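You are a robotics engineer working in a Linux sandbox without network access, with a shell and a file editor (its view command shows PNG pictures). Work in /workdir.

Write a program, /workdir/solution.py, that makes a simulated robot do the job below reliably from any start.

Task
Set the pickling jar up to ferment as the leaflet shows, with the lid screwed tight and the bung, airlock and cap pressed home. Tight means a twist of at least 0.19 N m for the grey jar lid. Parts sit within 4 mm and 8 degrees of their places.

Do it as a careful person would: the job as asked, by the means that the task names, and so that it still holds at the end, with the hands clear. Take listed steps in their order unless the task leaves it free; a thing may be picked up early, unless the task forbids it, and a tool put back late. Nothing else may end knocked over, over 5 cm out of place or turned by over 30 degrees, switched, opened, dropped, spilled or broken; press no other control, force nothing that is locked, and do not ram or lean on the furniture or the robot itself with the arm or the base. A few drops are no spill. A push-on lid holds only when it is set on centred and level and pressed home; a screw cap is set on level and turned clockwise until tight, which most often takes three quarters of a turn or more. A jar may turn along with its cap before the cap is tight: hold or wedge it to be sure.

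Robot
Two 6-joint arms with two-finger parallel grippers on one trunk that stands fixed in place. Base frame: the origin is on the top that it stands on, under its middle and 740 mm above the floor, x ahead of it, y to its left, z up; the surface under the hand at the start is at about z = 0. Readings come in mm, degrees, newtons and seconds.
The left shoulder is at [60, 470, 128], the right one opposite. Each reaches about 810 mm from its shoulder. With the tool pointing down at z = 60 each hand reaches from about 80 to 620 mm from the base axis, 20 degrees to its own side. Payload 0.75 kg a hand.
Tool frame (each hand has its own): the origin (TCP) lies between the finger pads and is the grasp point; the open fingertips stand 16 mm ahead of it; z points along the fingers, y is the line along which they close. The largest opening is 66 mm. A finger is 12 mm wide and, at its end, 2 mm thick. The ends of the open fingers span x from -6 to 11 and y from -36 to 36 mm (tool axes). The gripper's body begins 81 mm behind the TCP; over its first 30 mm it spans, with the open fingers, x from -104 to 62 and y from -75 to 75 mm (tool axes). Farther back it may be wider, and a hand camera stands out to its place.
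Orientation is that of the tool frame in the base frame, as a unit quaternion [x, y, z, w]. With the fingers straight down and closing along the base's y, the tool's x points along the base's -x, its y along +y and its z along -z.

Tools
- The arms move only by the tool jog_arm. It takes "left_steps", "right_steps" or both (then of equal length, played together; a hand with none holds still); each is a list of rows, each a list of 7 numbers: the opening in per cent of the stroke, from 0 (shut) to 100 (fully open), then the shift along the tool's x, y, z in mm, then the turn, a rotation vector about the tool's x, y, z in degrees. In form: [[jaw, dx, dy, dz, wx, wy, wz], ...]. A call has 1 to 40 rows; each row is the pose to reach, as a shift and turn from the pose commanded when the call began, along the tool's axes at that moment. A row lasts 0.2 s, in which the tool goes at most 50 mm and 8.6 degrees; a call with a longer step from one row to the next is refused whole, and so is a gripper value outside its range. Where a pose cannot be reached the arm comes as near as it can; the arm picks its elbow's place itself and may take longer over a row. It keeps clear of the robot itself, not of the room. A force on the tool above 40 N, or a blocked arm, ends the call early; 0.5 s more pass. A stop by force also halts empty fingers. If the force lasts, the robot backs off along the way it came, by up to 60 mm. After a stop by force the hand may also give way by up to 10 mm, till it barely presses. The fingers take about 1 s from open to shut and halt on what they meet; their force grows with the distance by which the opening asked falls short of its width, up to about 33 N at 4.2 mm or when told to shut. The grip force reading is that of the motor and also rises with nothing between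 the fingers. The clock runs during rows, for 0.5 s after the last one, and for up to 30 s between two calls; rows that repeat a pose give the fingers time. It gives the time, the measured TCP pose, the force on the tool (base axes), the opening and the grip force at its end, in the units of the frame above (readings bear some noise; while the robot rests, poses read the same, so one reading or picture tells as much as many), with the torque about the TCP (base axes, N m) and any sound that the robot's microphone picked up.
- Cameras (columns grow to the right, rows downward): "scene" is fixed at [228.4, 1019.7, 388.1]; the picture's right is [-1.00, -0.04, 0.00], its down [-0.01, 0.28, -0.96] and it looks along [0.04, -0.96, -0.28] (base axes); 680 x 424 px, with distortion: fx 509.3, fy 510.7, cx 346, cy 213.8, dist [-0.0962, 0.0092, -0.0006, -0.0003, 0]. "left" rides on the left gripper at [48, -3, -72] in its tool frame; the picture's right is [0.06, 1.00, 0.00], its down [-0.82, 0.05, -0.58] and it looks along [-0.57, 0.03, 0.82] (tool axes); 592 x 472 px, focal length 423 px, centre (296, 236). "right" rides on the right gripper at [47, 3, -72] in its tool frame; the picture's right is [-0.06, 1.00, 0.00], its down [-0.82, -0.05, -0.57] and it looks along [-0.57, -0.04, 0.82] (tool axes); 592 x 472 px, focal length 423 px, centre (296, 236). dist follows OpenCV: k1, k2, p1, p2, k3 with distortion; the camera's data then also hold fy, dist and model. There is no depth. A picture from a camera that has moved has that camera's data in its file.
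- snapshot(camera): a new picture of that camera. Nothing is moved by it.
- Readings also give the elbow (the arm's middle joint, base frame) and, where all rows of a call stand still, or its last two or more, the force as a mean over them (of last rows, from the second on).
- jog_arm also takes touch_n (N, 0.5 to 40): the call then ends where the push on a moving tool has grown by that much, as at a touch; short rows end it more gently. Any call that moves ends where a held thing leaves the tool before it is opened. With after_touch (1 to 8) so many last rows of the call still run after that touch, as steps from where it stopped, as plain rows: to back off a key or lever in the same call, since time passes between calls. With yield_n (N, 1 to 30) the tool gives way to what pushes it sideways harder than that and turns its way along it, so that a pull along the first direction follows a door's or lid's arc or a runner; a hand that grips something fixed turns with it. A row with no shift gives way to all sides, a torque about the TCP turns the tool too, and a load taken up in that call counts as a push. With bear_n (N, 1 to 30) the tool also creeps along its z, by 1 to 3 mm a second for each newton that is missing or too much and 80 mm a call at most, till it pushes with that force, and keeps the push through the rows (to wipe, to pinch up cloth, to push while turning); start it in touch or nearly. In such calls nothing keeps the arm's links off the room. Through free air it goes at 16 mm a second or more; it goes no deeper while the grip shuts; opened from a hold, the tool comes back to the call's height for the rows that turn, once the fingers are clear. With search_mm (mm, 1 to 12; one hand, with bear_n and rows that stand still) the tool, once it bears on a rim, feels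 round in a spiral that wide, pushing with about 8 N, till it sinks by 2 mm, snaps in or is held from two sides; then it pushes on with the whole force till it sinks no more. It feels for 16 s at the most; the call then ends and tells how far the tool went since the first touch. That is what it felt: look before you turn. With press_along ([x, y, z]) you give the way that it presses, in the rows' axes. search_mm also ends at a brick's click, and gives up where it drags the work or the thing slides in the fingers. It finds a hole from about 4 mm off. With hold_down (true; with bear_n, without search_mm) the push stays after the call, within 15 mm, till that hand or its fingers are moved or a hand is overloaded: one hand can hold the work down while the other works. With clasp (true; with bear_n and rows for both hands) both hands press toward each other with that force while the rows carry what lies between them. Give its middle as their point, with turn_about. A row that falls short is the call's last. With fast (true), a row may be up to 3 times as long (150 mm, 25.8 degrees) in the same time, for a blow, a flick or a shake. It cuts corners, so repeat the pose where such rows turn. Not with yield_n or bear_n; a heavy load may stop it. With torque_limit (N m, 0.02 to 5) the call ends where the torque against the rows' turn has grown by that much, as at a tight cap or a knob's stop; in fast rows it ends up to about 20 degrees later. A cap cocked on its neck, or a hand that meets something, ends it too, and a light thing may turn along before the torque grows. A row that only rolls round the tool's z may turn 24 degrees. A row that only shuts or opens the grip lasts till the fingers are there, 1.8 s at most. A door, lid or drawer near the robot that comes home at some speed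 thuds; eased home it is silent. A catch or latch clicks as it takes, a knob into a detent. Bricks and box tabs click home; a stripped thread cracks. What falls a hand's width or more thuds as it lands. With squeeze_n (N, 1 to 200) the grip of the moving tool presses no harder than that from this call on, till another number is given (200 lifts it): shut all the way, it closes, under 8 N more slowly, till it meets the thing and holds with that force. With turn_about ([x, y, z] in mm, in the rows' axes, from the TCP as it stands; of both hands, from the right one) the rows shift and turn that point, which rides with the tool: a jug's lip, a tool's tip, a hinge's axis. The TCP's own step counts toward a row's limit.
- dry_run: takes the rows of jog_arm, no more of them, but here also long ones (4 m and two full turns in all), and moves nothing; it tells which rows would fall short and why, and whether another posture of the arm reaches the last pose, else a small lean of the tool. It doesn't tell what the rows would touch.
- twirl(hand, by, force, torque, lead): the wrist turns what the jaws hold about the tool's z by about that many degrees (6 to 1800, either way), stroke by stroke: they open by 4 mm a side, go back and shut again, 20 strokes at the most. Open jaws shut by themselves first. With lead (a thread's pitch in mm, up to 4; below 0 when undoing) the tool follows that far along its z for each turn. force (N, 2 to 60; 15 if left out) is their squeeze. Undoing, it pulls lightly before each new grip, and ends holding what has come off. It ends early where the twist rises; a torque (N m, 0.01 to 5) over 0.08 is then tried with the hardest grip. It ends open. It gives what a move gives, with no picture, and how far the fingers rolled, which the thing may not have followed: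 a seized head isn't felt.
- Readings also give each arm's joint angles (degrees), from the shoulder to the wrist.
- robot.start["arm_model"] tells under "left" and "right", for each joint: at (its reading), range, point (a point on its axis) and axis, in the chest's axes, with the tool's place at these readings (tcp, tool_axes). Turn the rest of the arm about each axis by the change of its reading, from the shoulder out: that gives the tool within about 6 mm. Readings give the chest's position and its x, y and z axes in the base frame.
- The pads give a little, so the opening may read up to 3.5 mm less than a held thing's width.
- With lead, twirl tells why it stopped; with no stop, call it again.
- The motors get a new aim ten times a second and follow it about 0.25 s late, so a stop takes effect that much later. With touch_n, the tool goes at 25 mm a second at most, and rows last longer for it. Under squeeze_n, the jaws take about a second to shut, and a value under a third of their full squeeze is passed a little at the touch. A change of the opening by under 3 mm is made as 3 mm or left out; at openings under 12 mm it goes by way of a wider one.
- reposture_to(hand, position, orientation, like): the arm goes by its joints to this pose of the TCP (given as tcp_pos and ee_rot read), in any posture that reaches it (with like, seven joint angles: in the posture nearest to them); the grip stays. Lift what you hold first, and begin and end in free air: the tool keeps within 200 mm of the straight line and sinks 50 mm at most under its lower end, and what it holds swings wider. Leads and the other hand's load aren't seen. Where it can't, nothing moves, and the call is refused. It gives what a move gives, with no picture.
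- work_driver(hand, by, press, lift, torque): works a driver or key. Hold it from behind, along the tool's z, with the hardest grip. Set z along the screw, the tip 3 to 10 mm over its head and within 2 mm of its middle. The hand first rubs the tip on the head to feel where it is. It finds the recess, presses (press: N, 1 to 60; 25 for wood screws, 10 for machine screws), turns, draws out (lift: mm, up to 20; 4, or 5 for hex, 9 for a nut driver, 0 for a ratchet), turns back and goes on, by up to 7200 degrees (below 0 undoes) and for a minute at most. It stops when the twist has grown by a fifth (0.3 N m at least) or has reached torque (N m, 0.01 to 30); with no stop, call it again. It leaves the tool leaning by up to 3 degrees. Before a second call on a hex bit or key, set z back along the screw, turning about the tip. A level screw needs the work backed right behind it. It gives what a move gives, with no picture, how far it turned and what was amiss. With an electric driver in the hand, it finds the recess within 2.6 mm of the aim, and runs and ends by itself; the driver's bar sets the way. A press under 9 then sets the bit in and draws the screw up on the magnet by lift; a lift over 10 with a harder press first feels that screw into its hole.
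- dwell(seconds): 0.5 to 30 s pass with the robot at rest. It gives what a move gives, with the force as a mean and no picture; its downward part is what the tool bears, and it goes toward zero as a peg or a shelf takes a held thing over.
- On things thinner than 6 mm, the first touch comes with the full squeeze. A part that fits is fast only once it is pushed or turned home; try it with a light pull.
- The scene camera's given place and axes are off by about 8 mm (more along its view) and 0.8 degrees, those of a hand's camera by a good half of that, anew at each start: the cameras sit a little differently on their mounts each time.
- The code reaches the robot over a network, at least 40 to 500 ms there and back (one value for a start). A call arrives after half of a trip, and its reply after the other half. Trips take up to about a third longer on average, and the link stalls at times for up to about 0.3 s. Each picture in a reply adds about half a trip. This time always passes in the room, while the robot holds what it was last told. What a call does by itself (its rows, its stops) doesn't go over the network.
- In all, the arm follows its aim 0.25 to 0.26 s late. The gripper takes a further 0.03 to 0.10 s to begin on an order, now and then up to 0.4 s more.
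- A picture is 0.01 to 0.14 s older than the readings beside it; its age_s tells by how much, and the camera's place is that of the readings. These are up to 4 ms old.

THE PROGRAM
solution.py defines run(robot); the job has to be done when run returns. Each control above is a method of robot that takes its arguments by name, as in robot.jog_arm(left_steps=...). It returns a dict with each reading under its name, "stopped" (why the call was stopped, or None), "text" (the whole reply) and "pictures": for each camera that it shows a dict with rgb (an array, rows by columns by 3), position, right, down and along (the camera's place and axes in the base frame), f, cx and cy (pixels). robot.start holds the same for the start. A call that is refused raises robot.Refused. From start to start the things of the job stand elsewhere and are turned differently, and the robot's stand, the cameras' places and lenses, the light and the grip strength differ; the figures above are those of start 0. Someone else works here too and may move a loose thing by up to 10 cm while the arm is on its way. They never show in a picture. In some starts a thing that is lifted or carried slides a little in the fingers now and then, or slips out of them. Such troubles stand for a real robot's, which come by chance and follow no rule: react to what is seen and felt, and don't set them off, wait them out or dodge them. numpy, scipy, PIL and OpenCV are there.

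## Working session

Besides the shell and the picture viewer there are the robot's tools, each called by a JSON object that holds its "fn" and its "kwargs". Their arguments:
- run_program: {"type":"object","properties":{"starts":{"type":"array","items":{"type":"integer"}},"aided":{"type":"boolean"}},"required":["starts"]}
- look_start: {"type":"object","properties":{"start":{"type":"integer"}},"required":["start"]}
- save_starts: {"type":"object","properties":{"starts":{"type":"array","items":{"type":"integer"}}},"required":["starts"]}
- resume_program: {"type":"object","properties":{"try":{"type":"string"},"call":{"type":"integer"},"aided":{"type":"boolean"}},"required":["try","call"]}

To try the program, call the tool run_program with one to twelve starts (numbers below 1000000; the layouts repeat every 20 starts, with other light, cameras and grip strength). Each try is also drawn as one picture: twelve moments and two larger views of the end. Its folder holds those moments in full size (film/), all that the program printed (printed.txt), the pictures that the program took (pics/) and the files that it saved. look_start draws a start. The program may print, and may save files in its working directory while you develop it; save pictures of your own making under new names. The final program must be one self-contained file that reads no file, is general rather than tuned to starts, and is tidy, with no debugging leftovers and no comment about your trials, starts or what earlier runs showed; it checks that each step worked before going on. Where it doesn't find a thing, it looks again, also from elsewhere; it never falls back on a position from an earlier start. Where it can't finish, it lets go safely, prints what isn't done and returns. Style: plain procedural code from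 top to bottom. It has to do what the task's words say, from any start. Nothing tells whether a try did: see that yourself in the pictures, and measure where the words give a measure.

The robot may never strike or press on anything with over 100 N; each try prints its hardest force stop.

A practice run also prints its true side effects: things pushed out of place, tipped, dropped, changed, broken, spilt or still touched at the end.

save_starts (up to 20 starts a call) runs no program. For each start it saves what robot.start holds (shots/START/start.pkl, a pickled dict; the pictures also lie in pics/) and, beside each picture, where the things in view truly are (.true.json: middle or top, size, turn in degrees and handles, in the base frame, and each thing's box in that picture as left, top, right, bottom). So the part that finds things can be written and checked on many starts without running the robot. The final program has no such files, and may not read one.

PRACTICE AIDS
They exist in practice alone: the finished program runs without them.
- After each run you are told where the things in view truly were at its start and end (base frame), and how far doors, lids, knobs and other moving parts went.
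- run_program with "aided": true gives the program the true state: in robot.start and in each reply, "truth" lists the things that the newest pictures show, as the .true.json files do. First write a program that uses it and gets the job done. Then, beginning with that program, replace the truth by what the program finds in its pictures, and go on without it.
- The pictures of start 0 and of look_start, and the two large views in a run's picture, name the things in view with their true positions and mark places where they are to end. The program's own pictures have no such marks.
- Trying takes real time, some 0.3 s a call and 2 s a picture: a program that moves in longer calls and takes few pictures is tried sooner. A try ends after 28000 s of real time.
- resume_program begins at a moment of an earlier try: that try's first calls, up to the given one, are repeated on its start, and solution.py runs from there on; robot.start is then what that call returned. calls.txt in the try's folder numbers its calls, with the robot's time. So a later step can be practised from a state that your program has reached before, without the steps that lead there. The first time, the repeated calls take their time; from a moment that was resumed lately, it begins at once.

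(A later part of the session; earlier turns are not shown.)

```bash
cd /workdir; cat src/g_planning.py src/h_handling.py
```

```text
# ------------------------------------------------------------------ planning

# Each kind's grips: their heights above the part's base, their depth in the fingers, their width.
# Only the airlock can go on the jar by its second grip; the others serve to right a fallen part.
GRIP = {"plate": ([20], 10, 12.8), "weight": ([10], 10, 47.6), "lid": ([37], 7, 43.8), "collar": ([10.5], 10, 57.4),
        "bung": ([20.5, 15], 10, 29.7), "airlock": ([52, 33], 8, 36), "float": ([30, 17], 10.5, 21.8),
        "cap": ([10.5, 7], 10, 43.6)}
TILTS = np.arange(-135, 136, 5.0)
STAND_OFF = 65
DETOUR = 3.5    # what it costs to set a part down on its way

setbacks = []   # hands and postures with which the present step has failed


def base_of(thing):
    return thing["at"] - thing["axis"] * TALL[thing["kind"]] / 2


def grip_pose(thing, height, depth, yaw, tilt):
    """The tool's pose for a grip; yaw and tilt count from the part's own axis."""
    axis = thing["axis"]
    frame = spin(2, bearing(axis) * lying(thing)) @ spin(1, angle_between(UP, axis)) @ tool_frame(yaw, tilt)
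    return base_of(thing) + np.multiply.outer(height, axis) - depth * frame[..., 2], frame


def grip_costs(hand, thing, grip, skip, rise=None):
    """What each height and tilt (rows) and each yaw (columns) costs at a thing, and the postures.

    The hand comes along its fingers, or, with rise, from that far straight above.
    """
    heights, depth, width = grip
    height, tilt, yaw = (g.reshape(-1, len(YAWS)) for g in np.meshgrid(heights, TILTS, YAWS, indexing="ij"))
    place, frame = grip_pose(thing, height, depth, yaw, tilt)
    away = -STAND_OFF * frame[..., 2] if rise is None else rise * UP
    near, far = joints_for(hand, place, frame), joints_for(hand, place + away, frame)
    width = min(width + (11 if rise is None else 5), FULL_OPENING)
    lowest = place[..., 2] + 16 * frame[..., 2, 2] - 5 * abs(frame[..., 2, 0]) - (width / 2 + 2) * abs(frame[..., 2, 1])
    slant, airlock = angle_between(frame[..., 2], -UP), thing["kind"] == "airlock"
    allowed = slant < (91 if airlock and not lying(thing) else 56)
    allowed &= (height == heights[0]) | airlock | (rise is None)
    cost = strain(hand, near) + 0.5 * strain(hand, far) + 20 * frame[..., 2, 1] ** 2 + (height != heights[0])
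    cost += abs(abs(tilt) - 60) / 60 if airlock else slant ** 2 / 800
    cost += sum(3 * (abs(near - q).max(-1) < 35) for own, q in setbacks if own == hand)
    usable = np.isfinite(cost) & allowed & (lowest > 1) & (abs(near - far).max(-1) < 45)
    if usable.any():
        gap = np.minimum(*(clearance(hand, q[usable], width, skip=skip) for q in (near, far)))
        room = 16 if rise is None else np.clip(gap.max(), 4, 16)
        cost[usable] += np.where(gap > -5, 4 * np.maximum(1 - gap / room, 0) ** 2, np.inf)
    return np.where(usable, cost, np.inf), near


def best_grip(kind, starts, ends):
    """The cheapest hand, grip and yaws, given each hand's costs where the part is and where it goes."""
    heights, tilts = (g.ravel() for g in np.meshgrid(GRIP[kind][0], TILTS, indexing="ij"))
    plans = []
    for hand in HANDS:
        (first, pick), (second, put) = starts[hand], ends[hand]
        roll = abs(pick[:, :, None, 5] - put[:, None, :, 5]) + abs(pick[:, :, None, 5] - joints(hand)[5]) / 2
        total = first[:, :, None] + second[:, None, :] + roll / 400
        k, i, j = np.unravel_index(total.argmin(), total.shape)
        plans.append({"hand": hand, "height": heights[k], "tilt": tilts[k], "pick": YAWS[i], "put": YAWS[j],
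                      "cost": total[k, i, j]})
    return min(plans, key=lambda plan: plan["cost"])


def free_spots(kind, tilts, skip=()):
    """Places on the table where a part could be set down at these tilts."""
    grid = np.array([[x, y, 0.0] for x in range(140, 501, 40) for y in range(-320, 321, 40)])
    room = room_gap(grid + 10 * UP, skip) - max(RADIUS[kind], TALL[kind] / 2)
    spots = []
    for i in np.argsort(-np.minimum(room, 70) + abs(grid[:, 1]) / 20):
        if room[i] > 25 and all(size(grid[i] - spot) > 75 for spot in spots):
            spots.append(grid[i])
    poses = resting_poses(kind, tilts, 45)
    return [new_thing(kind, spot + height * UP, axis) for spot in spots[:16] for axis, height in poses]


def plan_move(name, goal, rise):
    """How to take a part to its goal: directly, or first to a spot from where that goes better."""
    thing = things[name]
    kind = thing["kind"]
    starts = {hand: grip_costs(hand, thing, GRIP[kind], [name]) for hand in HANDS}
    ends = {hand: grip_costs(hand, goal, GRIP[kind], [name] + fitted[-1:], rise) for hand in HANDS}
    best = dict(best_grip(kind, starts, ends), spot=None)
    tilts = [tilt for tilt in RESTING[kind] if tilt == 0 or tilt == 90 and thing["axis"][2] < 0.5]
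    spots = free_spots(kind, tilts, [name]) if best["cost"] > DETOUR + 1 else []
    tables = [{hand: grip_costs(hand, spot, GRIP[kind], [name]) for hand in HANDS} for spot in spots]
    ease = np.array([np.ravel([table[hand][0].min(1) for hand in HANDS]) for table in tables + [ends]])
    hops = np.min(ease[:-1, None] + ease, -1)
    onward = np.minimum(hops[:, -1], np.min(DETOUR + 0.7 * hops[:, :-1] + hops[:, -1], 1, initial=np.inf))
    for spot, table, rest in zip(spots, tables, onward):
        first = best_grip(kind, starts, table)
        if DETOUR + 0.7 * first["cost"] + rest < best["cost"]:
            best = dict(first, spot=spot, cost=DETOUR + 0.7 * first["cost"] + rest)
    if not np.isfinite(best["cost"]):
        raise Trouble(f"no hand can take the {name} to its place")
    return best


def plan_touch(name, grip):
    """The hand, yaw and tilt with which a part on the jar is best reached from above."""
    costs = np.array([grip_costs(hand, things[name], grip, [name], 40)[0] for hand in HANDS]) + TILTS[:, None] ** 2 / 250
    for k, hand in enumerate(HANDS):
        costs[k] += angle_between(heading(YAWS), -tool_pose(hand, joints(hand))[1][:, 0]) / 400
    k, i, j = np.unravel_index(costs.argmin(), costs.shape)
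    if not np.isfinite(costs.min()):
        raise Trouble(f"no hand can reach the {name}")
    return HANDS[k], YAWS[j], TILTS[i]


def plan_strokes():
    """The hand and the tilt that turn the lid best, with the first and the last yaw of a stroke."""
    (height,), depth, _ = GRIP["lid"]
    yaws, plans = np.arange(360, -360, -4.0), []
    for hand in HANDS:
        for tilt in np.arange(-45, 46, 5.0):
            q = joints_for(hand, *grip_pose(things["lid"], height, depth, yaws, tilt))
            cost = strain(hand, q) + np.where(clearance(hand, q, FULL_OPENING, skip=["lid"]) > 3, 0, np.inf)
            ends = np.flatnonzero(np.r_[True, (cost[1:] > 3) | (abs(np.diff(q, axis=0)).max(1) > 20), True])
            k = np.argmax(np.diff(ends))
            first, last = ends[k] + 1, ends[k + 1] - 1
            if last - first > 8:
                price = cost[first:last].mean() + abs(tilt) / 4 + 100 / (last - first)
                plans.append((price, hand, tilt, yaws[first], yaws[last]))
    if not plans:
        raise Trouble("no hand can turn the lid")
    return min(plans)[1:]


# ------------------------------------------------------------------ handling

def holds(hand):
    """Whether something is between the fingers; the rubber bung gives by several mm."""
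    return opening(hand) > 0.4 * GRIP[held[hand]["kind"]][2]


def check_grip(hand):
    if not holds(hand):
        raise Trouble("the part is not in the fingers")


def confirm(hand, name):
    """Look at a part on the table from close by; it has to be where the map has it."""
    thing, fit = things[name], look(hand, [name])["seen"].get(name)
    if fit is None:
        raise Trouble(f"the {name} is not where it was")
    if lying(thing):
        thing["axis"] = settle_on_table(fit)["axis"]


def pick_up(name, plan):
    hand, kind = plan["hand"], KIND[name]
    _, depth, width = GRIP[kind]

    def posture(back):
        return joints_for(hand, *grip_pose(things[name], plan["height"], depth + back, plan["pick"], plan["tilt"]))

    make_room(hand)
    jaw[hand] = FULL_OPENING
    travel(hand, posture(STAND_OFF))
    confirm(hand, name)
    widths = np.minimum(width + np.array([30, 20, 11]), FULL_OPENING)
    jaw[hand] = float(max(widths, key=lambda w: min(clearance(hand, posture(0), w, skip=[name]), 10)))
    slide(hand, posture(26), 0.6)
    confirm(hand, name)
    slide(hand, posture(0), 0.3)
    trim(hand, posture(0), np.array([0, 0, depth]), (1.0, 1.0, 1.0))
    set_jaw(hand, 0, squeeze_n=14 if kind == "bung" else 200)
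    if not 0.65 * width < opening(hand) < width + 4:
        raise Trouble(f"the fingers have not closed on the {name} as they should")
    part = in_tool(hand, joints(hand), things.pop(name))
    at, axis, lever = part["at"] * [1, 0, 1], unit(part["axis"] * [1, 0, 1]), plan["height"] - TALL[kind] / 2
    held[hand] = dict(part, name=name, at=at, axis=axis, lever=lever, pinch=at + lever * axis)
    note('gripped', name, opening(hand), part['at'], part['axis'])  #DEV
    lift(hand, 45)
    check_grip(hand)


def holding_posture(hand, base, axis, frame):
    """The posture, near the given tool frame, that puts the held part's base and axis there."""
    part = held[hand]
    frame = swing(frame @ part["axis"], axis) @ frame
    return joints_for(hand, base - frame @ base_of(part), frame)


def let_go(hand):
    """Open the fingers and take them up and away; tells where the part was left."""
    if load(hand) > 5:
        relax(hand)
    part = in_world(hand, joints(hand), held.pop(hand))
    set_jaw(hand, GRIP[part["kind"]][2] + {"weight": 9, "float": 5}.get(part["kind"], 18))
    lift(hand, 70)
    jaw[hand] = FULL_OPENING
    return part


def set_down(hand, spot, frame):
    """Leave the held part at a spot on the table."""
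    def posture(height):
        return holding_posture(hand, base_of(spot) + height * UP, spot["axis"], frame)

    travel(hand, posture(35))
    check_grip(hand)
    look(hand)
    lower(hand, posture, (3, 0, -2))
    part = let_go(hand)
    things[part["name"]] = new_thing(spot["kind"], [*part["at"][:2], spot["at"][2]], spot["axis"])


def put_aside(hand):
    """Set the held part down at the nearest easy spot: as it was laid out, or else leaning or lying."""
    kind, q = held[hand]["kind"], joints(hand)
    frames = spin(2, YAWS) @ tool_pose(hand, q)[1]
    for tilt in (RESTING[kind][0], 25, 90):
        options = []
        for spot in free_spots(kind, [tilt]):
            for frame in frames:
                goal = holding_posture(hand, base_of(spot), spot["axis"], frame)
                cost = strain(hand, goal) + size(goal - q) / 100 + 3 * tool_pose(hand, goal)[1][2, 2]
                options.append((cost, goal, spot, frame))
        for cost, goal, spot, frame in sorted(options, key=lambda option: option[0]):
            if np.isfinite(cost) and clearance(hand, goal, opening(hand) + 10) > 3:
                return set_down(hand, spot, frame)
    raise Trouble(f"there is no room to set the {held[hand]['name']} down")
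```

```bash
cd /workdir; cat src/i_job.py src/z_dev.py; cat mk.sh; ls dev
```

```text
# ------------------------------------------------------------------- the job

# The leaflet's steps: what each part is centred on, and the height of its base where it
# enters, where the fingers leave it and where it ends.
STEPS = {
    "plate": ("jar", 126, 88, 88),
    "first weight": ("plate", 124, 104, 92),
    "second weight": ("plate", 124, 107, 107),
    "lid": ("jar", 126, 116, 110),
    "collar": ("lid", 160, 130, 130),
    "bung": ("lid", 160, 149, 148),
    "airlock": ("bung", 172, 156, 155),
    "float": ("airlock", 229, 214, 191.5),
    "cap": ("airlock", 229, 219, 217.7),
}
DROPPED_IN = ("first weight", "float")
HIDE_THE_JAR = ("plate", "lid", "airlock")

# Where the fingertips press a part home: above its base, ahead of the TCP, and how far apart.
PRESS = {"bung": ([24], 16, 19), "airlock": ([67], 16, 0), "cap": ([16.3], 16, 0)}
THREAD_PITCH = 4.0
THREAD_TURN = 360 * (STEPS["lid"][2] - STEPS["lid"][3]) / THREAD_PITCH
TIGHT = 0.42    # N m at the wrist: about twice what is asked, since friction is part of the reading

# Where to try a part's entry, in mm ahead of and beside its place as the camera looks.
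NUDGES = [(0, 0), (0, 0), (-2.5, 0), (2.5, 0), (0, 2), (0, -2), (-5, 0), (5, 0)]

thread = {}     # how far the lid has been turned


def on_jar(name, height):
    """The part as it stands on the jar with its base at this height."""
    kind = KIND[name]
    return new_thing(kind, [*things[STEPS[name][0]]["at"][:2], height + TALL[kind] / 2], UP, 0.8)


def locate_jar():
    """Find the jar afresh, and centre all that is fitted on it."""
    if not find_again("jar", things["jar"]["at"] if "jar" in things else np.array([300.0, 0.0, 0.0])):
        raise Trouble("the jar is nowhere to be seen")
    foot = base_of(things["jar"])
    for turn in (55, -55):
        centre_on_jar()
        look_from(*best_view(HANDS, foot, 330, outward(foot) + turn, 10), ["jar"])
    centre_on_jar()


def study_jar(hand, yaw, tilt):
    """Look at the jar from two sides, so that this hand knows just where it is."""
    target, distance = (things[fitted[-1]]["at"], 190) if "lid" in fitted else (things["jar"]["at"] - 35 * UP, 290)
    stack, seen = {"jar", *fitted}, set()
    for turn in (55, -55):
        seen |= set(look_from(*best_view([hand], target, distance, yaw + turn, tilt), stack)["seen"])
    if not stack & seen:
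        raise Trouble("the jar is not where it was")


def put_on_jar(name, plan):
    """Bring the held part into its place."""
    hand, frame = plan["hand"], tool_frame(plan["put"], plan["tilt"])
    _, entry, release, end = STEPS[name]
    nudge, seen, stack = np.zeros(3), set(), {"jar", *fitted}
    slack = 9 if KIND[name] == "weight" else 4.5    # a weight slides down the plate's post by itself

    def posture(height):
        return holding_posture(hand, base_of(on_jar(name, height)) + nudge, UP, frame)

    look(OTHER[hand])
    travel(hand, posture(entry + 25))
    for ahead, beside in NUDGES:
        nudge = spin(2, plan["put"]) @ [ahead, beside, 0]
        check_grip(hand)
        seen |= set(look(hand)["seen"])
        slide(hand, posture(entry + 6), 0.3)
        check_grip(hand)
        seen |= set(look(hand)["seen"])
        if not seen & stack and "jar" not in look(OTHER[hand], ["jar"])["seen"]:
            raise Trouble("the jar is not in sight")
        trim(hand, posture(entry + 5), base_of(held[hand]), (0.6, 2.5, 0.8))
        state(hand, 'after trim')  #DEV
        seat = [release] if name in DROPPED_IN else [release + 2, release - 0.5, release - 2.5]
        lower(hand, posture, [entry - 4, *seat])
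        check_grip(hand)
        state(hand, 'down')  #DEV
        if base_of(in_world(hand, joints(hand), held[hand]))[2] < release + slack:
            break
        slide(hand, posture(entry + 14), 0.3)
    else:
        raise Trouble(f"the {name} does not go in")
    let_go(hand)
    things[name] = on_jar(name, end if name in DROPPED_IN else release)
    fitted.append(name)


def seated(name, hand=None):
    """Whether the topmost part sits where it should: as this hand sees it now, or else from elsewhere."""
    part = things[name]
    for turn in ([None] if hand else []) + [60, -60, 0]:
        if turn is None:
            picture = look(hand)
        else:
            picture = look_from(*best_view(HANDS, part["at"], 180, outward(part["at"]) + turn, -20), fitted)
        fit = picture["seen"].get(name)
        if fit and size((fit["at"] - things[STEPS[name][0]]["at"])[:2]) < 4.5 and abs(fit["at"][2] - part["level"][0]) < 5:
            colour = SHAPES[part["kind"]][0]
            share = match_colour(picture, fit, 2, unobstructed(picture, fit, in_front(part)))[0]
            note('   seated', name, share, fit['support'], fit['at'] - part['at'])  #DEV
            if colour in ("pale", "grey", "clear") or share > 0.2:
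                return True
    return False


def check_seated(name, hand):
    if not seated(name, hand):
        raise Trouble(f"the {name} is not seen in its place")


def press_home(name):
    """Press on a part with the fingertips until it snaps in."""
    (height,), depth, width = PRESS[name]
    hand, yaw, tilt = plan_touch(name, PRESS[name])
    tip = np.array([4.5 * np.clip(tilt / 10, -1, 1), 0, depth])
    note('press', hand, yaw, tilt)  #DEV

    def posture(above):
        frame = tool_frame(yaw, tilt)
        return joints_for(hand, base_of(things[name]) + (height + above) * UP - frame @ tip, frame)

    make_room(hand)
    travel(hand, posture(40))
    check_seated(name, hand)
    if heard("snap"):
        return
    travel(hand, posture(40))
    set_jaw(hand, width, squeeze_n=200)
    slide(hand, posture(6), 0.4)
    trim(hand, posture(5), tip, (0.7, 2.5, 1.0))
    lower(hand, posture, (0, -2, -4))
    for force in range(14, 70, 12 if setbacks else 7):
        sunk = tool_pose(hand, joints(hand))[0][2] - tool_pose(hand, posture(0))[0][2]
        stopped = bear(hand, np.array([posture(sunk)] * 3), tip, force)
        note('    bear', sunk, link['reply'][hand + '_contact_force'], tool_pose(hand, joints(hand))[0] - tool_pose(hand, posture(0))[0], stopped, sounds[-1])  #DEV
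        if stopped or heard("snap") or sunk < -14:
            break
    relax(hand)
    lift(hand, 55)
    set_jaw(hand, FULL_OPENING)
    if not heard("snap"):
        raise Trouble(f"the {name} has not snapped in")
    things[name] = on_jar(name, STEPS[name][3])
    check_seated(name, hand)


def turn_lid(hand, tilt, yaw, last):
    """Turn the gripped lid clockwise from one yaw toward another; tells the yaw reached and whether it is tight.

    The hand pushes down harder as the twist grows, which keeps the jar from turning along.
    """
    _, depth, width = GRIP["lid"]
    centre, twist, strained = np.array([0, 0, depth]), 0.0, 0.0
    place, frame = tool_pose(hand, joints(hand))
    pivot, leaning = place + frame @ centre, abs(tilt) > 10
    while yaw > last and abs(opening(hand) - width) < 5:
        step = min(4 if twist > 0.16 else 8 if leaning else 16, yaw - last)
        place, frame = tool_pose(hand, joints(hand))
        pivot[2] = (place + frame @ centre)[2]
        turns = np.linspace(0, step, 3)
        frames = tool_frame(yaw - turns, tilt)
        places = pivot - frames @ centre - np.outer(turns / 360 * THREAD_PITCH, UP)
        force = (7 if leaning else 10) + 30 * max(twist, 0) + max(thread["turned"] - THREAD_TURN - 50, 0) / 8
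        if bear(hand, joints_for(hand, places, frames), centre, min(force, 26)):
            break
        twist = link["reply"][hand + "_ft_torque"][2]
        yaw, strained = yaw - step, strained + step if twist > 0.7 * TIGHT else 0
        thread["turned"] += step
        note('    turn', thread['turned'], 'twist', twist, 'at', place + frame @ centre - things['lid']['at'], link['reply'][hand + '_contact_force'], sounds[-1])  #DEV
        if twist > 1.5 * TIGHT or thread["turned"] > 0.75 * THREAD_TURN and (twist > TIGHT or strained > 40):
            return yaw, True
    return yaw, False


def screw_down():
    """Screw the lid down, stroke by stroke, until it is tight."""
    (height,), depth, _ = GRIP["lid"]
    hand, tilt, first, last = plan_strokes()
    note('screw', hand, tilt, first, last)  #DEV

    def posture(yaw, above=0):
        return joints_for(hand, *grip_pose(things["lid"], height + above, depth, yaw, tilt))

    def hover():
        return raised(hand, posture(first), nominal_pose(hand, posture(first, 45))[0][2])

    make_room(hand)
    travel(hand, hover())
    check_seated("lid", hand)
    travel(hand, hover())
    for _ in range(int(2 * THREAD_TURN / (first - last)) + 2):
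        slide(hand, posture(first), 0.4)
        if "lid" not in look(hand, ["lid"])["seen"]:
            raise Trouble("the lid is not between the fingers")
        trim(hand, posture(first), np.array([0, 0, depth]), (0.7, 1.5, 0.7))
        set_jaw(hand, 0, squeeze_n=200)
        yaw, tight = turn_lid(hand, tilt, first, last)
        relax(hand)
        set_jaw(hand, FULL_OPENING)
        sunk = min(thread["turned"], THREAD_TURN) / 360 * THREAD_PITCH
        things["lid"] = new_thing("lid", np.r_[things["lid"]["at"][:2], on_jar("lid", STEPS["lid"][2] - sunk)["at"][2]], UP, 0.8)
        if tight:
            lift(hand, 70)
            thread["tight"] = True
            return check_seated("lid", hand)
        follow({hand: posture(np.linspace(yaw, first, 30), 5)})
    raise Trouble("the lid does not get tight")


def move_part(name):
    """Take a part to the jar, or to a spot from where it can be taken there."""
    _, entry, release, _ = STEPS[name]
    if lying(things[name]) or setbacks and len(RESTING[KIND[name]]) > 1:
        study_pose(name)
    plan = plan_move(name, on_jar(name, release), entry - release + 25)
    note('plan', name, *(v if k != 'spot' or v is None else (v['at'], v['axis']) for k, v in plan.items()))  #DEV
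    hand, spot = plan["hand"], plan["spot"]
    if spot:
        pick_up(name, plan)
        return set_down(hand, spot, grip_pose(spot, 0, 0, plan["put"], plan["tilt"])[1])
    if name in HIDE_THE_JAR or abs(plan["tilt"]) > 35:
        study_jar(hand, plan["put"], plan["tilt"])
    pick_up(name, plan)
    sounds.clear()
    if name == "lid":
        thread.update(turned=0, tight=False)
    put_on_jar(name, plan)
    if name != "lid" and name not in PRESS:
        check_seated(name, hand)


def free_hands():
    """Put aside what the hands still hold, and lift them clear."""
    for hand in HANDS:
        if hand in held and not holds(hand):
            del held[hand]
        if hand not in held and jaw[hand] < FULL_OPENING:
            set_jaw(hand, opening(hand) + 12)
        if clearance(hand, joints(hand), opening(hand), held.get(hand)) < 25:
            lift(hand, 60)
        if hand in held:
            put_aside(hand)


def found_on_jar(name):
    """Whether a part that has gone out of sight sits in its place after all."""
    if name not in fitted:
        things[name] = on_jar(name, STEPS[name][3 if name in DROPPED_IN else 2])
        fitted.append(name)
    if not seated(name):
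        del things[fitted.pop()]
    return name in fitted


def track_down(name, near):
    """Find out where the jar and a part are; the part first where it was lost, then everywhere."""
    over_jar = name in fitted or near[2] > 100 and size((near - things["jar"]["at"])[:2]) < 130
    if name not in fitted:
        things.pop(name, None)
    locate_jar()
    return over_jar and found_on_jar(name) or find_again(name, near) or found_on_jar(name)


def fit_part(name):
    """Do one step of the leaflet, taking stock and starting afresh whenever something goes wrong."""
    setbacks.clear()
    near, misses = None if name in things else base_of(things["jar"]), 0
    for _ in range(12):
        try:
            if near is not None:
                free_hands()
                if not track_down(name, near):
                    misses += 1
                    if misses == 2:
                        break
                    raise Trouble(f"the {name} is nowhere to be seen")
                near = None
            if name not in fitted:
                move_part(name)
            if name == "lid" and name in fitted and not thread["tight"]:
                screw_down()
            if name in PRESS and name in fitted:
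                press_home(name)
            if name in fitted:
                return
        except Trouble as trouble:
            print(f"{name}: {trouble}")
            note('TROUBLE', trouble)  #DEV
            hand = max(HANDS, key=lambda h: size(joints(h) - rest_posture(h)))
            setbacks.append((hand, joints(hand)))
            if near is None:
                near = things[name]["at"] if name in things else tool_pose(hand, joints(hand))[0]
    raise Trouble(f"the {name} could not be fitted")


def start_up(robot):
    link.update(robot=robot, reply=robot.start)
    for store in (things, sightings, leaflet, held, fitted, sounds, setbacks):
        store.clear()
    thread.update(turned=0, tight=False)
    for hand in HANDS:
        errors[hand], mount[hand] = np.zeros(len(ERROR_SPREAD)), CAMERA_PLACE[hand]
        aim[hand], jaw[hand], drag[hand] = joints(hand), FULL_OPENING, np.zeros((2, 6))


def run(robot):
    start_up(robot)
    todo = list(STEPS)
    try:
        survey()
        if "jar" not in things:
            locate_jar()
        while todo:
            fit_part(todo[0])
            report(todo[0])  #DEV
            todo.pop(0)
    except Trouble as trouble:
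        print(f"Stopped, as {trouble}.")
    try:
        free_hands()
        for hand in HANDS:
            make_room(hand)
    except Trouble as trouble:
        print(f"The hands are not back at rest, as {trouble}.")
    print("Not done: " + ", ".join(todo) if todo else "The fermenter is set up.")




# ---- development only
import pickle, copy, time, traceback
np.set_printoptions(precision=1, suppress=True, linewidth=200)
DEV = {'log': [], 'lines': [], 'truth': {}, 'looks': [], 'n': 0, 't0': time.time()}


class Tap:
    def __init__(s, robot):
        s.robot, s.start, s.Refused = robot, robot.start, robot.Refused
        s.add('start', {}, robot.start)

    def add(s, n, k, r):
        e = {a: b for a, b in r.items() if a not in ('pictures', 'text')}
        e['png'] = {c: cv2.imencode('.png', p['rgb'][:, :, ::-1])[1] for c, p in r.get('pictures', {}).items()}
        DEV['log'].append(dict(call=n, args=k, reply=e))
        if r.get('heard') or r.get('stopped'):
            note('   >>', n, r.get('heard'), str(r.get('stopped'))[:110])
        for t in r.get('truth') or []:
            key = t['name'].split()[-1]
            DEV['truth'].setdefault(key, []).append((len(DEV['log']), t))

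    def __getattr__(s, n):
        def f(**k):
            DEV['n'] += 1
            r = getattr(s.robot, n)(**k)
            s.add(n, k, r)
            return r
        return f


def note(*a):
    DEV['lines'].append(f"[{DEV['n']} {link['reply']['clock']:.0f}] " + ' '.join(str(np.round(x, 2)) if isinstance(x, float) else str(x) for x in a))


def state(hand, what):
    r = link['reply']
    part = in_world(hand, joints(hand), held[hand])
    entry = base_of(on_jar(part['name'], STEPS[part['name']][2]))
    note('  ', what, 'base', base_of(part) - entry, 'tilt', np.degrees(part['axis'][:2]), 'F', r.get(hand + '_mean force', r[hand + '_contact_force']), 'Mz', r[hand + '_ft_torque'][2], 'open', opening(hand))


def latest(kind):
    rows = DEV['truth'].get(kind)
    if not rows:
        return []
    return [t for n, t in rows if n == rows[-1][0]]


def report(name):
    jar = latest('jar')
    if not jar:
        note('placed', name, things[name]['at'])
    else:
        c = np.array(jar[0]['centre']) * [1, 1, 0]
        ts = [t for t in latest(things[name]['kind']) if size((np.array(t['centre']) - c)[:2]) < 60]
        note('placed', name, 'mine', things[name]['at'] - things['jar']['at'] * [1, 1, 0], 'true', [((np.array(t['centre']) - c).tolist(), t.get('tilt'), t.get('yaw')) for t in ts], 'jar', jar[0]['centre'], jar[0]['yaw'])


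plain_look, plain_run, plain_grip = take_look, run, measure_grip


def measure_grip(picture):
    picture['part'] = plain_grip(picture)


def take_look(hand):
    before = copy.deepcopy((dict(things), dict(held), dict(errors), dict(mount), list(fitted)))
    p = plain_look(hand)
    DEV['looks'].append(dict(n=DEV['n'], i=len(DEV['log']) - 1, hand=hand, q=p['q'], opening=opening(hand), before=before, fits=p.get('fits', {}), part=p.get('part'), other=joints(OTHER[hand])))
    text = ' '.join(f"{n[:6]}:{f['support']:.2f}/{f['shown']:.1f}{np.round(f['at'] - before[0][n]['at'], 1)}" for n, f in p.get('fits', {}).items() if f['shown'] > 0 and (n in fitted[-2:] or n == 'jar' or size(f['at'] - camera_of(p)[0]) < 190) and n in before[0])
    if hand in held:
        text += f" part {p['part']['support']:.2f} {held[hand]['at']} {np.degrees(held[hand]['axis'][:2])}"
        ts = [t for t in latest(held[hand]['kind']) if t['centre'][2] > 60]
        if ts and latest('jar'):
            w = in_world(hand, p['q'], held[hand])
            text += f" mine {w['at'] - things['jar']['at'] * [1, 1, 0]} true {np.array(max(ts, key=lambda t: t['centre'][2])['centre']) - np.array(latest('jar')[0]['centre']) * [1, 1, 0]} tilt {ts[0].get('tilt')}"
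    note('   look', hand[0], text)
    return p


def run(robot):
    try:
        plain_run(Tap(robot))
    except Exception:
        DEV['lines'].append(traceback.format_exc()[-900:])
        print(DEV['lines'][-1][-300:])
    finally:
        open('notes.txt', 'w').write('\n'.join(DEV['lines']) + '\n')
        pickle.dump(dict(log=DEV['log'], looks=DEV['looks'], sightings=sightings, errors=errors, mount=mount, things=things, leaflet=leaflet, lag=drag), open('dev.pkl', 'wb'))
        print(f"{time.time() - DEV['t0']:.0f}s real, cpu {time.process_time():.0f}")
#!/bin/bash
# dev build: ./mk.sh ; final build: ./mk.sh final
cd /workdir
if [ "$1" = final ]; then cat src/[a-y]_*.py | grep -v '#DEV' > solution.py; else cat src/[a-z]_*.py > solution.py; fi
python3 -c "import ast;ast.parse(open('solution.py').read())" && wc -l solution.py
aims.py
an1.py
an2.py
an3.py
base0.py
col.py
crops.py
ed.py
exp1.py
exp2.py
exp3.py
exp4.py
exp_flip.py
exp_press.py
fing.py
fing2.py
fit0.py
fit1.py
fit2.py
kin.py
lib.py
logio.py
lowstat.py
op.py
pics.py
presses.py
show.py
t_aside.py
t_jar.py
t_out.py
t_plan.py
t_pose.py
t_stem.py
t_survey.py
t_views.py
torq.py
tr.py
troubles.py
```

```bash
cd /workdir; cat runs/021_start201/notes.txt | cut -c1-260 | head -80; cat runs/021_start201/printed.txt | head -30
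```

```text
[23 56] plan plate left 20 0.0 -165.0 -180.0 0.1 None
[25 60]    look l jar:1.00/1.0[0.8 1.5 5.6]
[27 64]    look l 
[29 66]    look l 
[31 70]    look l jar:1.00/0.5[-2.1  0.1  0.7] plate:0.90/0.9[-1.1  1.7  0.4]
[33 71]    look l plate:0.93/0.9[-0.4  0.8 -0.8]
[36 76] gripped plate 11.5 [ 0.3  0.4 11.3] [ 0. -0. -1.]
[38 78]    look r jar:1.00/1.0[-1.8  6.6 -6.8]
[40 81]    look l  part 0.96 [ 0.6 -0.6 16.1] [ 0.1 -0.2] mine [  1.6   1.9 173.5] true [  0.   1. 173.] tilt 1
[42 83]    look l  part 0.96 [ 0.6 -0.7 16.3] [ 0.1 -0.3] mine [ -0.2   0.7 153.9] true [ -1.  -1. 154.] tilt 1
[43 83]    look r jar:0.97/1.0[-1.2  9.1 -4.7]
[47 87]    after trim base [ 0.8  0.1 42.7] tilt [-0.2 -0. ] F [0.3, -1.9, -3.7] Mz -0.03 open 11.5
[48 88]     lower 122 miss [-0.4 -0.6  3.4] F 2.2 None
[49 92]     lower 90 miss [0.7 0.2 7.5] F 5.0 None
[50 93]     lower 87.5 miss [ 0.8 -0.4  0.4] F 11.4 None
[50 93]    down base [ 0.7 -0.5 -0.1] tilt [0.  0.1] F [1.6, -3.2, 11.4] Mz 0.03 open 11.5
[54 98]    look l plate:0.95/0.8[ 0.7 -0.5 -0.7]
[54 98]    seated plate 0.41 0.9457813 [-0.1 -0.  -0.7]
[54 98] placed plate mine [  0.9  -0.5 105.9] true [([0.0, -2.0, 106.0], 0, 11.0)] jar [166.0, -29.0, 63.0] 177.0
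[54 98] plan first weight left 10 0.0 -165.0 150.0 0.23 None
[56 103]    look l first :0.96/1.0[-0.1  0.4  0. ]
[58 104]    look l first :0.99/1.0[0.2 0.8 0.4]
[64 113] TROUBLE the fingers have not closed on the first weight as they should
[69 123]    look r jar:1.00/1.0[0.5 0.4 4.8] plate:0.98/1.0[-0.6 -1.2  0.7]
[69 123] found jar [168.7 -28.   43. ] [0. 0. 1.]
[72 128]    look r jar:1.00/1.0[-1.1 -2.5  3.3] plate:0.86/1.0[-1.  -4.7  0.7]
[75 135]    look r jar:1.00/1.0[-0.9 -1.6  4.5] plate:0.76/1.0[-1.4 -3.7  0.2]
[78 147]    look l 
[78 147] found first weight [207.6 377.7   7.5] [0. 0. 1.]
[80 150]    look l 
[80 150]    poses [([-0.0, 0.0, 1.0], 0.91, 0.99), ([-1.0, 0.2, 0.0], 0.69, 0.43), ([0.9, -0.3, -0.1], 0.69, 0.51), ([-0.9, 0.5, 0.0], 0.68, 0.41), ([0.9, -0.3, -0.1], 0.69, 0.51), ([-0.0, 0.0, 1.0], 0.91, 0.99)]
[80 150] plan first weight left 10 0.0 -30.0 -75.0 0.11 None
[82 152]    look l first :0.99/1.0[0.3 0.1 0.3]
[84 154]    look l first :0.99/1.0[0.8 0.1 0.7]
[90 164] TROUBLE the fingers have not closed on the first weight as they should
[95 174]    look r jar:1.00/1.0[ 0.2 -1.3  2.5] plate:0.96/1.0[ 0.1 -3.7 -0.3]
[95 174] found jar [169.  -29.2  43. ] [0. 0. 1.]
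[98 179]    look r jar:1.00/1.0[-1.5 -1.   1.8] plate:0.94/1.0[-1.6 -3.1 -0.9]
[101 186]    look r jar:1.00/1.0[-0.3 -0.3  3.6] plate:0.84/1.0[-2.2 -2.3  1. ]
[104 198]    look l 
[104 198] found first weight [207.7 378.    7.5] [0. 0. 1.]
[106 201]    look l 
[106 201]    poses [([-0.0, 0.0, 1.0], 0.91, 1.0), ([-0.9, 0.5, -0.0], 0.69, 0.32), ([1.0, -0.3, -0.1], 0.69, 0.51), ([-1.0, 0.1, 0.0], 0.69, 0.42), ([0.9, -0.5, -0.1], 0.68, 0.47), ([-0.0, 0.0, 1.0], 0.91, 0.99)]
[106 201] plan first weight left 10 0.0 15.0 -30.0 0.14 None
[108 204]    look l first :0.98/1.0[0.  0.2 0.5]
[110 206]    look l first :0.99/1.0[ 0.6 -0.2  0.3]
[116 215] TROUBLE the fingers have not closed on the first weight as they should
[121 227]    look r jar:1.00/1.0[-0.   0.4  1.4] plate:0.96/1.0[-0.4 -2.7  0.1]
[121 227] found jar [168.8 -28.7  43. ] [0. 0. 1.]
[124 232]    look r jar:1.00/1.0[-1.1 -1.2  1.9] plate:0.90/1.0[-1.2 -3.4 -0.7]
[127 239]    look r jar:1.00/1.0[-1.2 -1.2  3.8] plate:0.72/1.0[-2.7 -3.2  0.6]
[130 251]    look l 
[130 251] found first weight [207.6 378.1   7.5] [0. 0. 1.]
[132 254]    look l 
[132 254]    poses [([-0.0, 0.0, 1.0], 0.92, 0.99), ([-1.0, 0.3, 0.1], 0.67, 0.47), ([-0.9, 0.4, -0.0], 0.67, 0.38), ([1.0, -0.3, -0.1], 0.67, 0.55), ([1.0, -0.3, -0.1], 0.67, 0.55), ([-0.0, 0.0, 1.0], 0.92, 0.99)]
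[132 254] plan first weight left 10 0.0 -75.0 -120.0 0.15 None
[134 258]    look l first :0.95/1.0[-0.   0.   0.2]
[136 260]    look l first :0.97/1.0[0.3 0.2 0.1]
[142 269] TROUBLE the fingers have not closed on the first weight as they should
[147 279]    look r jar:1.00/1.0[-0.   0.4  0. ] plate:0.94/1.0[-0.5 -2.7 -0.6]
[147 279] found jar [168.4 -29.   43. ] [0. 0. 1.]
[150 284]    look r jar:0.98/1.0[-0.6 -0.6  1.9] plate:0.93/1.0[-0.6 -2.9 -0.7]
[153 291]    look r jar:1.00/1.0[-0.2 -1.1  2.7] plate:0.77/1.0[-2.  -3.   0.2]
[156 302]    look l 
[156 302] found first weight [207.5 377.9   7.5] [0. 0. 1.]
[158 306]    look l 
[158 306]    poses [([-0.0, 0.0, 1.0], 0.91, 0.98), ([-1.0, 0.3, 0.1], 0.69, 0.45), ([-0.9, 0.5, -0.1], 0.68, 0.41), ([0.9, -0.5, -0.1], 0.68, 0.57), ([0.9, -0.3, -0.1], 0.69, 0.52), ([-0.0, 0.0, 1.0], 0.91, 0.98)]
[158 306] plan first weight left 10 0.0 60.0 15.0 0.19 None
[160 310]    look l first :0.96/1.0[0.3 0.5 0.6]
[162 312]    look l first :0.98/1.0[0.3 0.2 0.4]
[168 321] TROUBLE the fingers have not closed on the first weight as they should
[173 333]    look r jar:1.00/1.0[ 0.1 -0.2  0.7] plate:0.94/1.0[-0.4 -2.8 -1.3]
[173 333] found jar [168.5 -29.3  43. ] [0. 0. 1.]
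[176 338]    look r jar:1.00/1.0[-0.8 -0.7  1.5] plate:0.91/1.0[-0.9 -2.7 -1.3]
[179 345]    look r jar:1.00/1.0[-0.9 -0.6  3.4] plate:0.70/1.0[-2.5 -2.5  0.4]
[182 357]    look l 
[182 357] found first weight [207.9 378.1   7.5] [0. 0. 1.]
[184 360]    look l 
[184 360]    poses [([-0.0, 0.0, 1.0], 0.92, 0.98), ([0.9, -0.4, -0.2], 0.63, 0.46), ([-0.9, 0.5, -0.1], 0.63, 0.46), ([-0.9, 0.3, -0.1], 0.62, 0.51), ([-0.9, 0.5, -0.1], 0.63, 0.46), ([-0.0, 0.0, 1.0], 0.92, 0.98)]
[184 360] plan first weight left 10 0.0 -120.0 -165.0 0.19 None
first weight: the fingers have not closed on the first weight as they should
first weight: the fingers have not closed on the first weight as they should
first weight: the fingers have not closed on the first weight as they should
first weight: the fingers have not closed on the first weight as they should
first weight: the fingers have not closed on the first weight as they should
first weight: the fingers have not closed on the first weight as they should
first weight: the robot refused (row 11 steps farther than a row can; nothing moved)
first weight: the robot refused (row 1 steps farther than a row can; nothing moved)
jar: a view is left out, as the robot refused (row 1 steps farther than a row can; nothing moved)
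jar: a view is left out, as the robot refused (row 1 steps farther than a row can; nothing moved)
jar: a view is left out, as the robot refused (row 1 steps farther than a row can; nothing moved)
jar: a view is left out, as the robot refused (row 1 steps farther than a row can; nothing moved)
jar: a view is left out, as the robot refused (row 1 steps farther than a row can; nothing moved)
jar: a view is left out, as the robot refused (row 1 steps farther than a row can; nothing moved)
jar: a view is left out, as the robot refused (row 1 steps farther than a row can; nothing moved)
jar: a view is left out, as the robot refused (row 1 steps farther than a row can; nothing moved)
jar: a view is left out, as the robot refused (row 1 steps farther than a row can; nothing moved)
jar: a view is left out, as the robot refused (row 1 steps farther than a row can; nothing moved)
jar: a view is left out, as the robot refused (row 1 steps farther than a row can; nothing moved)
jar: a view is left out, as the robot refused (row 1 steps farther than a row can; nothing moved)
jar: a view is left out, as the robot refused (row 1 steps farther than a row can; nothing moved)
jar: a view is left out, as the robot refused (row 1 steps farther than a row can; nothing moved)
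jar: a view is left out, as the robot refused (row 1 steps farther than a row can; nothing moved)
jar: a view is left out, as the robot refused (row 1 steps farther than a row can; nothing moved)
jar: a view is left out, as the robot refused (row 1 steps farther than a row can; nothing moved)
jar: a view is left out, as the robot refused (row 1 steps farther than a row can; nothing moved)
jar: a view is left out, as the robot refused (row 1 steps farther than a row can; nothing moved)
jar: a view is left out, as the robot refused (row 1 steps farther than a row can; nothing moved)
jar: a view is left out, as the robot refused (row 1 steps farther than a row can; nothing moved)
jar: a view is left out, as the robot refused (row 1 steps farther than a row can; nothing moved)
```

```bash
cd /workdir; cat dev/lib.py dev/show.py dev/aims.py dev/tr.py dev/op.py dev/pics.py dev/troubles.py; ls runs/021_start201
```

```text
import sys,glob,json,pickle,time,os
sys.path.insert(0,'/workdir/dev')
from logio import load,mont
for f in sorted(glob.glob('/workdir/src/[a-y]_*.py')): exec(compile(open(f).read(),f,'exec'),globals())
np.set_printoptions(precision=2,suppress=True,linewidth=200)
def readq(r,h):
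    q=np.array(r[h+'_joint angles'])[[0,1,3,4,5,6]]*[-SIDE[h],1,1,-SIDE[h],1,-SIDE[h]]
    return nominal_joints(h,np.array(r[h+'_tcp_pos']),nominal_pose(h,q)[1])
def reset():
    for h in HANDS: errors[h]=np.zeros(len(ERROR_SPREAD));mount[h]=CAMERA_PLACE[h].copy()
    things.clear();sightings.clear();leaflet.clear()
def truth_of(start):
    out={}
    for f in glob.glob(f'/workdir/shots/{start%20}/pics/*.true.json'):
        d=json.load(open(f));d=d if isinstance(d,list) else d.get('things',d)
        for t in d: out[t['name'].split()[-1],tuple(np.round(t['centre'][:2]))]=t
    return list(out.values())
def draw(pic,ths,sc=1,others=()):
    im=cv2.resize(pic['image'].astype(np.uint8),None,fx=sc,fy=sc,interpolation=cv2.INTER_CUBIC);cam=camera_of(pic)
    for c in cv2.findContours(pic['clear'].astype(np.uint8),cv2.RETR_LIST,cv2.CHAIN_APPROX_SIMPLE)[0]: cv2.polylines(im,[(c*sc).astype(np.int32)],True,(90,90,200))
    for t in ths:
        if t['kind']=='block' or ((t['at']-cam[0])@cam[1])[2]<20: continue
        o,_=outline(t,cam[0]);X=t['at']+o;X=X[~hidden(X,cam[0],[t,*others])]
        for u in project(cam,X): cv2.circle(im,tuple(int(z) for z in np.round((u+.5)*sc-.5)),0 if sc<1.5 else 1,(0,255,255),-1)
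    return im
def note(*a): pass
def fake_reply(Q):
    r={}
    for h,q in Q.items():
        m=-SIDE[h];r[h+'_joint angles']=np.insert(q*[m,1,1,m,1,m],2,0);r[h+'_tcp_pos']=nominal_pose(h,q)[0];r[h+'_opening']=66
    return r
def restore(run,n):
    D=pickle.load(open(f'/workdir/runs/{run}/dev.pkl','rb'))
    k=min(D['looks'],key=lambda k:abs(k['n']-n))
    for a,b in zip((things,held,errors,mount),k['before']): a.clear();a.update(b)
    fitted[:]=k['before'][4];leaflet.update(D['leaflet'])
    link['reply']=[e['reply'] for e in D['log'][:n+1] if 'clock' in e['reply']][-1]
    for h in HANDS: jaw[h]=66
    return D,k
exec(open('/workdir/dev/lib.py').read())
run=sys.argv[1];D=pickle.load(open(f'/workdir/runs/{run}/dev.pkl','rb'))
ims=[]
for n in map(int,sys.argv[2:]):
    k=min(D['looks'],key=lambda k:abs(k['n']-n));h=k['hand']
    for a,b in zip((things,held,errors,mount),k['before']): a.clear();a.update(b)
    rgb=cv2.imdecode(D['log'][k['i']]['reply']['png'][h],1)[:,:,::-1]
    p=new_picture(h,k['q'],k['opening'],np.ascontiguousarray(rgb))
    ths=[f for f in k['fits'].values() if f['shown']>0]+([k['part']] if k['part'] else [])
    im=draw(p,ths,1,ths);cv2.putText(im,str(k['n']),(5,20),0,.7,(255,255,0),2);ims.append(im)
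    print(k['n'],{n:(round(f['score'],2),round(f['shown'],2),round(float(f['support']),2)) for n,f in k['fits'].items()})
while len(ims)%3 and len(ims)>3: ims.append(0*ims[0])
cv2.imwrite('/workdir/tmp/show.png',np.vstack([np.hstack(ims[i:i+3]) for i in range(0,len(ims),3)])[:,:,::-1])
exec(open('/workdir/dev/lib.py').read())
D=pickle.load(open(f'runs/{sys.argv[1]}/dev.pkl','rb'))
lo,hi=int(sys.argv[2]),int(sys.argv[3])
aimp={}
for i,e in enumerate(D['log']):
    r=e['reply']
    if e['call']=='reposture_to': aimp[e['args']['hand']]=(np.array(e['args']['position']),Rotation.from_quat(e['args']['orientation']).as_matrix())
    if e['call']=='jog_arm':
        for h in HANDS:
            if h+'_steps' in e['args']:
                rows=np.array(e['args'][h+'_steps']);p,F=aimp[h]
                P=p+rows[:,1:4]@F.T;R=F@rotation(rows[-1,4:]);aimp[h]=(P[-1],R)
                if lo<=i<=hi:
                    q=readq(r,h);qa=nominal_joints(h,P[-1],R)
                    print(i,round(r['clock'],1),h,'z0',round(p[2],1),'aims',P[-12:,2].round(1),'got',r[h+'_tcp_pos'][2],'q',q[:5].round(1),'lead',(qa-q).round(2),'F',r[h+'_contact_force'])
print(D['lag'])
import pickle,sys
D=pickle.load(open(f'/workdir/runs/{sys.argv[1]}/dev.pkl','rb'))
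lo,hi=int(sys.argv[2]),int(sys.argv[3])
last=None
for i,e in enumerate(D['log']):
    if lo<=i<=hi and e['reply'].get('png'):
        row=[(t['name'].split()[-1],t['centre'],t['yaw'],t['tilt'],t['foot_top_z']) for t in e['reply'].get('truth') or [] if t['name'].split()[-1] in sys.argv[4:]]
        if row!=last: print(i,e['call'],row)
        last=row
import pickle,sys
D=pickle.load(open(f'/workdir/runs/{sys.argv[1]}/dev.pkl','rb'))
h=sys.argv[2];lo,hi=int(sys.argv[3]),int(sys.argv[4])
for i,e in enumerate(D['log']):
    r=e['reply']
    if lo<=i<=hi and 'clock' in r:
        a=e['args'];rows=a.get(h+'_steps')
        print(i,e['call'],r['clock'],'n',rows and len(rows),'jaw',rows and round(rows[-1][0]*.66,1),{k:v for k,v in a.items() if 'steps' not in k and k not in('position','like','orientation')},'open',r[h+'_opening'],'grip',r[h+'_gripper_force'],'tcp',r[h+'_tcp_pos'],'F',r[h+'_contact_force'],r.get('heard') or '',r.get('stopped') or '')
import pickle,sys,cv2,numpy as np
D=pickle.load(open(f'/workdir/runs/{sys.argv[1]}/dev.pkl','rb'))
print(D['mount'])
cam,lo,hi=sys.argv[2],int(sys.argv[3]),int(sys.argv[4])
ims=[]
for i,e in enumerate(D['log']):
    if lo<=i<=hi and cam in e['reply'].get('png',{}):
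        im=cv2.resize(cv2.imdecode(e['reply']['png'][cam],1),(395,315),interpolation=cv2.INTER_AREA);cv2.putText(im,str(i),(5,20),0,.6,(0,255,255),2);ims.append(im)
while len(ims)%4: ims.append(0*ims[0])
cv2.imwrite('/workdir/tmp/show.png',np.vstack([np.hstack(ims[i:i+4]) for i in range(0,len(ims),4)]))
import sys,glob,re,pickle,numpy as np
for run in sorted(glob.glob(f'/workdir/runs/{sys.argv[1]}_start*')):
    L=open(run+'/notes.txt').read().split('\n')
    D=pickle.load(open(run+'/dev.pkl','rb'))
    for j,l in enumerate(L):
        if 'TROUBLE' in l:
            print(run[-9:],l[:100])
            for m in L[max(j-2,0):j]: print('       ',m[:150])
            f=[m for m in L[j:] if ' found ' in m][:2]
            print('       ',[m[:60] for m in f])
calls.txt
dev.pkl
film
film.png
notes.txt
pics
printed.txt
solution.py
```

```bash
cd /workdir; python3 dev/op.py 021_start201 left 54 66; python3 dev/op.py 021_start201 left 84 90;  python3 dev/tr.py 021_start201 0 120 weight | cut -c1-250 | head; tail -n +80 runs/021_start201/notes.txt | cut -c1-200 | head -30; python3 dev/show.py 021_start201 56 58 84
```

```text
55 jog_arm 102.6 n 17 jaw 66.0 {} open 65.6 grip 0.1 tcp [205.4, 381.1, 88.5] F [4.0, -3.9, 0.9]  
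57 jog_arm 104.4 n 4 jaw 66.0 {} open 65.6 grip 0.1 tcp [205.8, 382.7, 50.2] F [-0.1, -1.8, 3.6]  
59 jog_arm 105.9 n 5 jaw 66.0 {} open 65.6 grip 0.1 tcp [206.3, 382.8, 39.9] F [0.1, -0.4, 3.5]  
60 jog_arm 107.2 n 3 jaw 66.0 {} open 65.6 grip 0.0 tcp [204.3, 383.2, 40.7] F [2.2, -0.5, 2.3]  
61 jog_arm 108.6 n 3 jaw 66.0 {} open 65.6 grip 0.2 tcp [204.9, 383.1, 42.0] F [0.6, -0.2, 2.7]  
62 jog_arm 109.9 n 3 jaw 66.0 {} open 65.6 grip 0.1 tcp [206.0, 383.6, 42.5] F [-0.3, -0.6, 3.6]  
63 jog_arm 111.1 n 3 jaw 66.0 {} open 65.6 grip 0.0 tcp [205.4, 383.0, 43.2] F [0.8, 0.7, 2.8]  
64 jog_arm 113.0 n 2 jaw 0.0 {'squeeze_n': 200} open 0.0 grip 25.9 tcp [204.7, 382.7, 42.5] F [-0.2, 0.0, 3.1]  
65 jog_arm 114.3 n 2 jaw 12.0 {} open 12.0 grip 0.1 tcp [204.6, 382.8, 42.3] F [0.7, 0.5, 3.5]  
66 jog_arm 116.1 n 6 jaw 12.0 {} open 12.0 grip 0.0 tcp [204.5, 383.6, 116.6] F [-0.3, -0.5, -5.0]  
85 jog_arm 156.7 n 7 jaw 66.0 {} open 65.8 grip 0.1 tcp [205.8, 383.3, 39.5] F [-0.1, -0.3, 4.0]  
86 jog_arm 157.9 n 3 jaw 66.0 {} open 65.8 grip 0.0 tcp [204.3, 383.6, 40.3] F [-0.1, 0.5, 3.9]  
87 jog_arm 159.2 n 3 jaw 66.0 {} open 65.8 grip 0.1 tcp [203.9, 383.8, 40.7] F [-0.1, -1.9, 4.1]  
88 jog_arm 160.4 n 3 jaw 66.0 {} open 65.8 grip 0.1 tcp [204.2, 383.8, 41.0] F [0.2, -0.9, 3.4]  
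89 jog_arm 161.7 n 3 jaw 66.0 {} open 65.8 grip 0.0 tcp [204.7, 383.8, 41.2] F [-0.6, 0.8, 3.5]  
90 jog_arm 163.6 n 2 jaw 0.0 {'squeeze_n': 200} open 0.0 grip 24.0 tcp [204.2, 384.2, 40.6] F [-0.2, -0.6, 1.3]  
0 start [('weight', [63.0, 198.0, 8.0], -91.0, 0, [0.0, 15.0]), ('weight', [203.0, 380.0, 8.0], -137.0, 0, [0.0, 15.0])]
[184 360] plan first weight left 10 0.0 -120.0 -165.0 0.19 None
[186 365]    look l 
[188 367]    look l first :0.98/1.0[0.4 0.1 0.4]
[194 376] TROUBLE the fingers have not closed on the first weight as they should
[198 384]    look r jar:1.00/1.0[0.1 0.2 1. ] plate:0.96/1.0[-0.4 -2.6 -0.9]
[198 384] found jar [168.4 -28.9  43. ] [0. 0. 1.]
[201 389]    look r jar:0.98/1.0[-1.1 -1.1  1.7] plate:0.93/1.0[-1.  -3.2 -1.1]
[204 396]    look r jar:1.00/1.0[-1.  -0.6  2.6] plate:0.76/1.0[-2.6 -2.6 -0.2]
[207 408]    look l 
[207 408] found first weight [207.2 378.1   7.5] [0. 0. 1.]
[209 410]    look l 
[209 410]    poses [([-0.0, -0.0, 1.0], 0.91, 0.94), ([0.9, -0.2, -0.4], 0.63, 0.7), ([-0.9, 0.4, 0.1], 0.62, 0.53), ([0.9, -0.1, -0.4], 0.62, 0.68), ([-1.0, 0.3, 0.1], 0.61, 0.48), ([-0.0, -0.0, 1.0]
[209 410] plan first weight left 10 0.0 105.0 60.0 0.16 None
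[211 411]    look l 
[214 414]    look l 
[218 423] TROUBLE the robot refused (row 11 steps farther than a row can; nothing moved)
[222 429]    look r jar:1.00/1.0[ 0.3 -0.2  0.8] plate:0.95/1.0[-0.4 -2.9 -0.8]
[222 429] found jar [168.4 -29.1  43. ] [0. 0. 1.]
[223 429] TROUBLE the robot refused (row 1 steps farther than a row can; nothing moved)
[251 434] TROUBLE the jar is nowhere to be seen
[278 434] TROUBLE the jar is nowhere to be seen
[305 434] TROUBLE the jar is nowhere to be seen
[332 434] TROUBLE the jar is nowhere to be seen
56 {'first weight': (0.89, np.float64(1.0), 0.96), 'second weight': (0.8, np.float64(0.51), 0.97)}
58 {'first weight': (0.87, np.float64(1.0), 0.99), 'second weight': (0.14, 0.0, 0.0)}
84 {'collar': (0.0, 0.0, 0.0), 'first weight': (0.92, np.float64(1.0), 0.99)}
```

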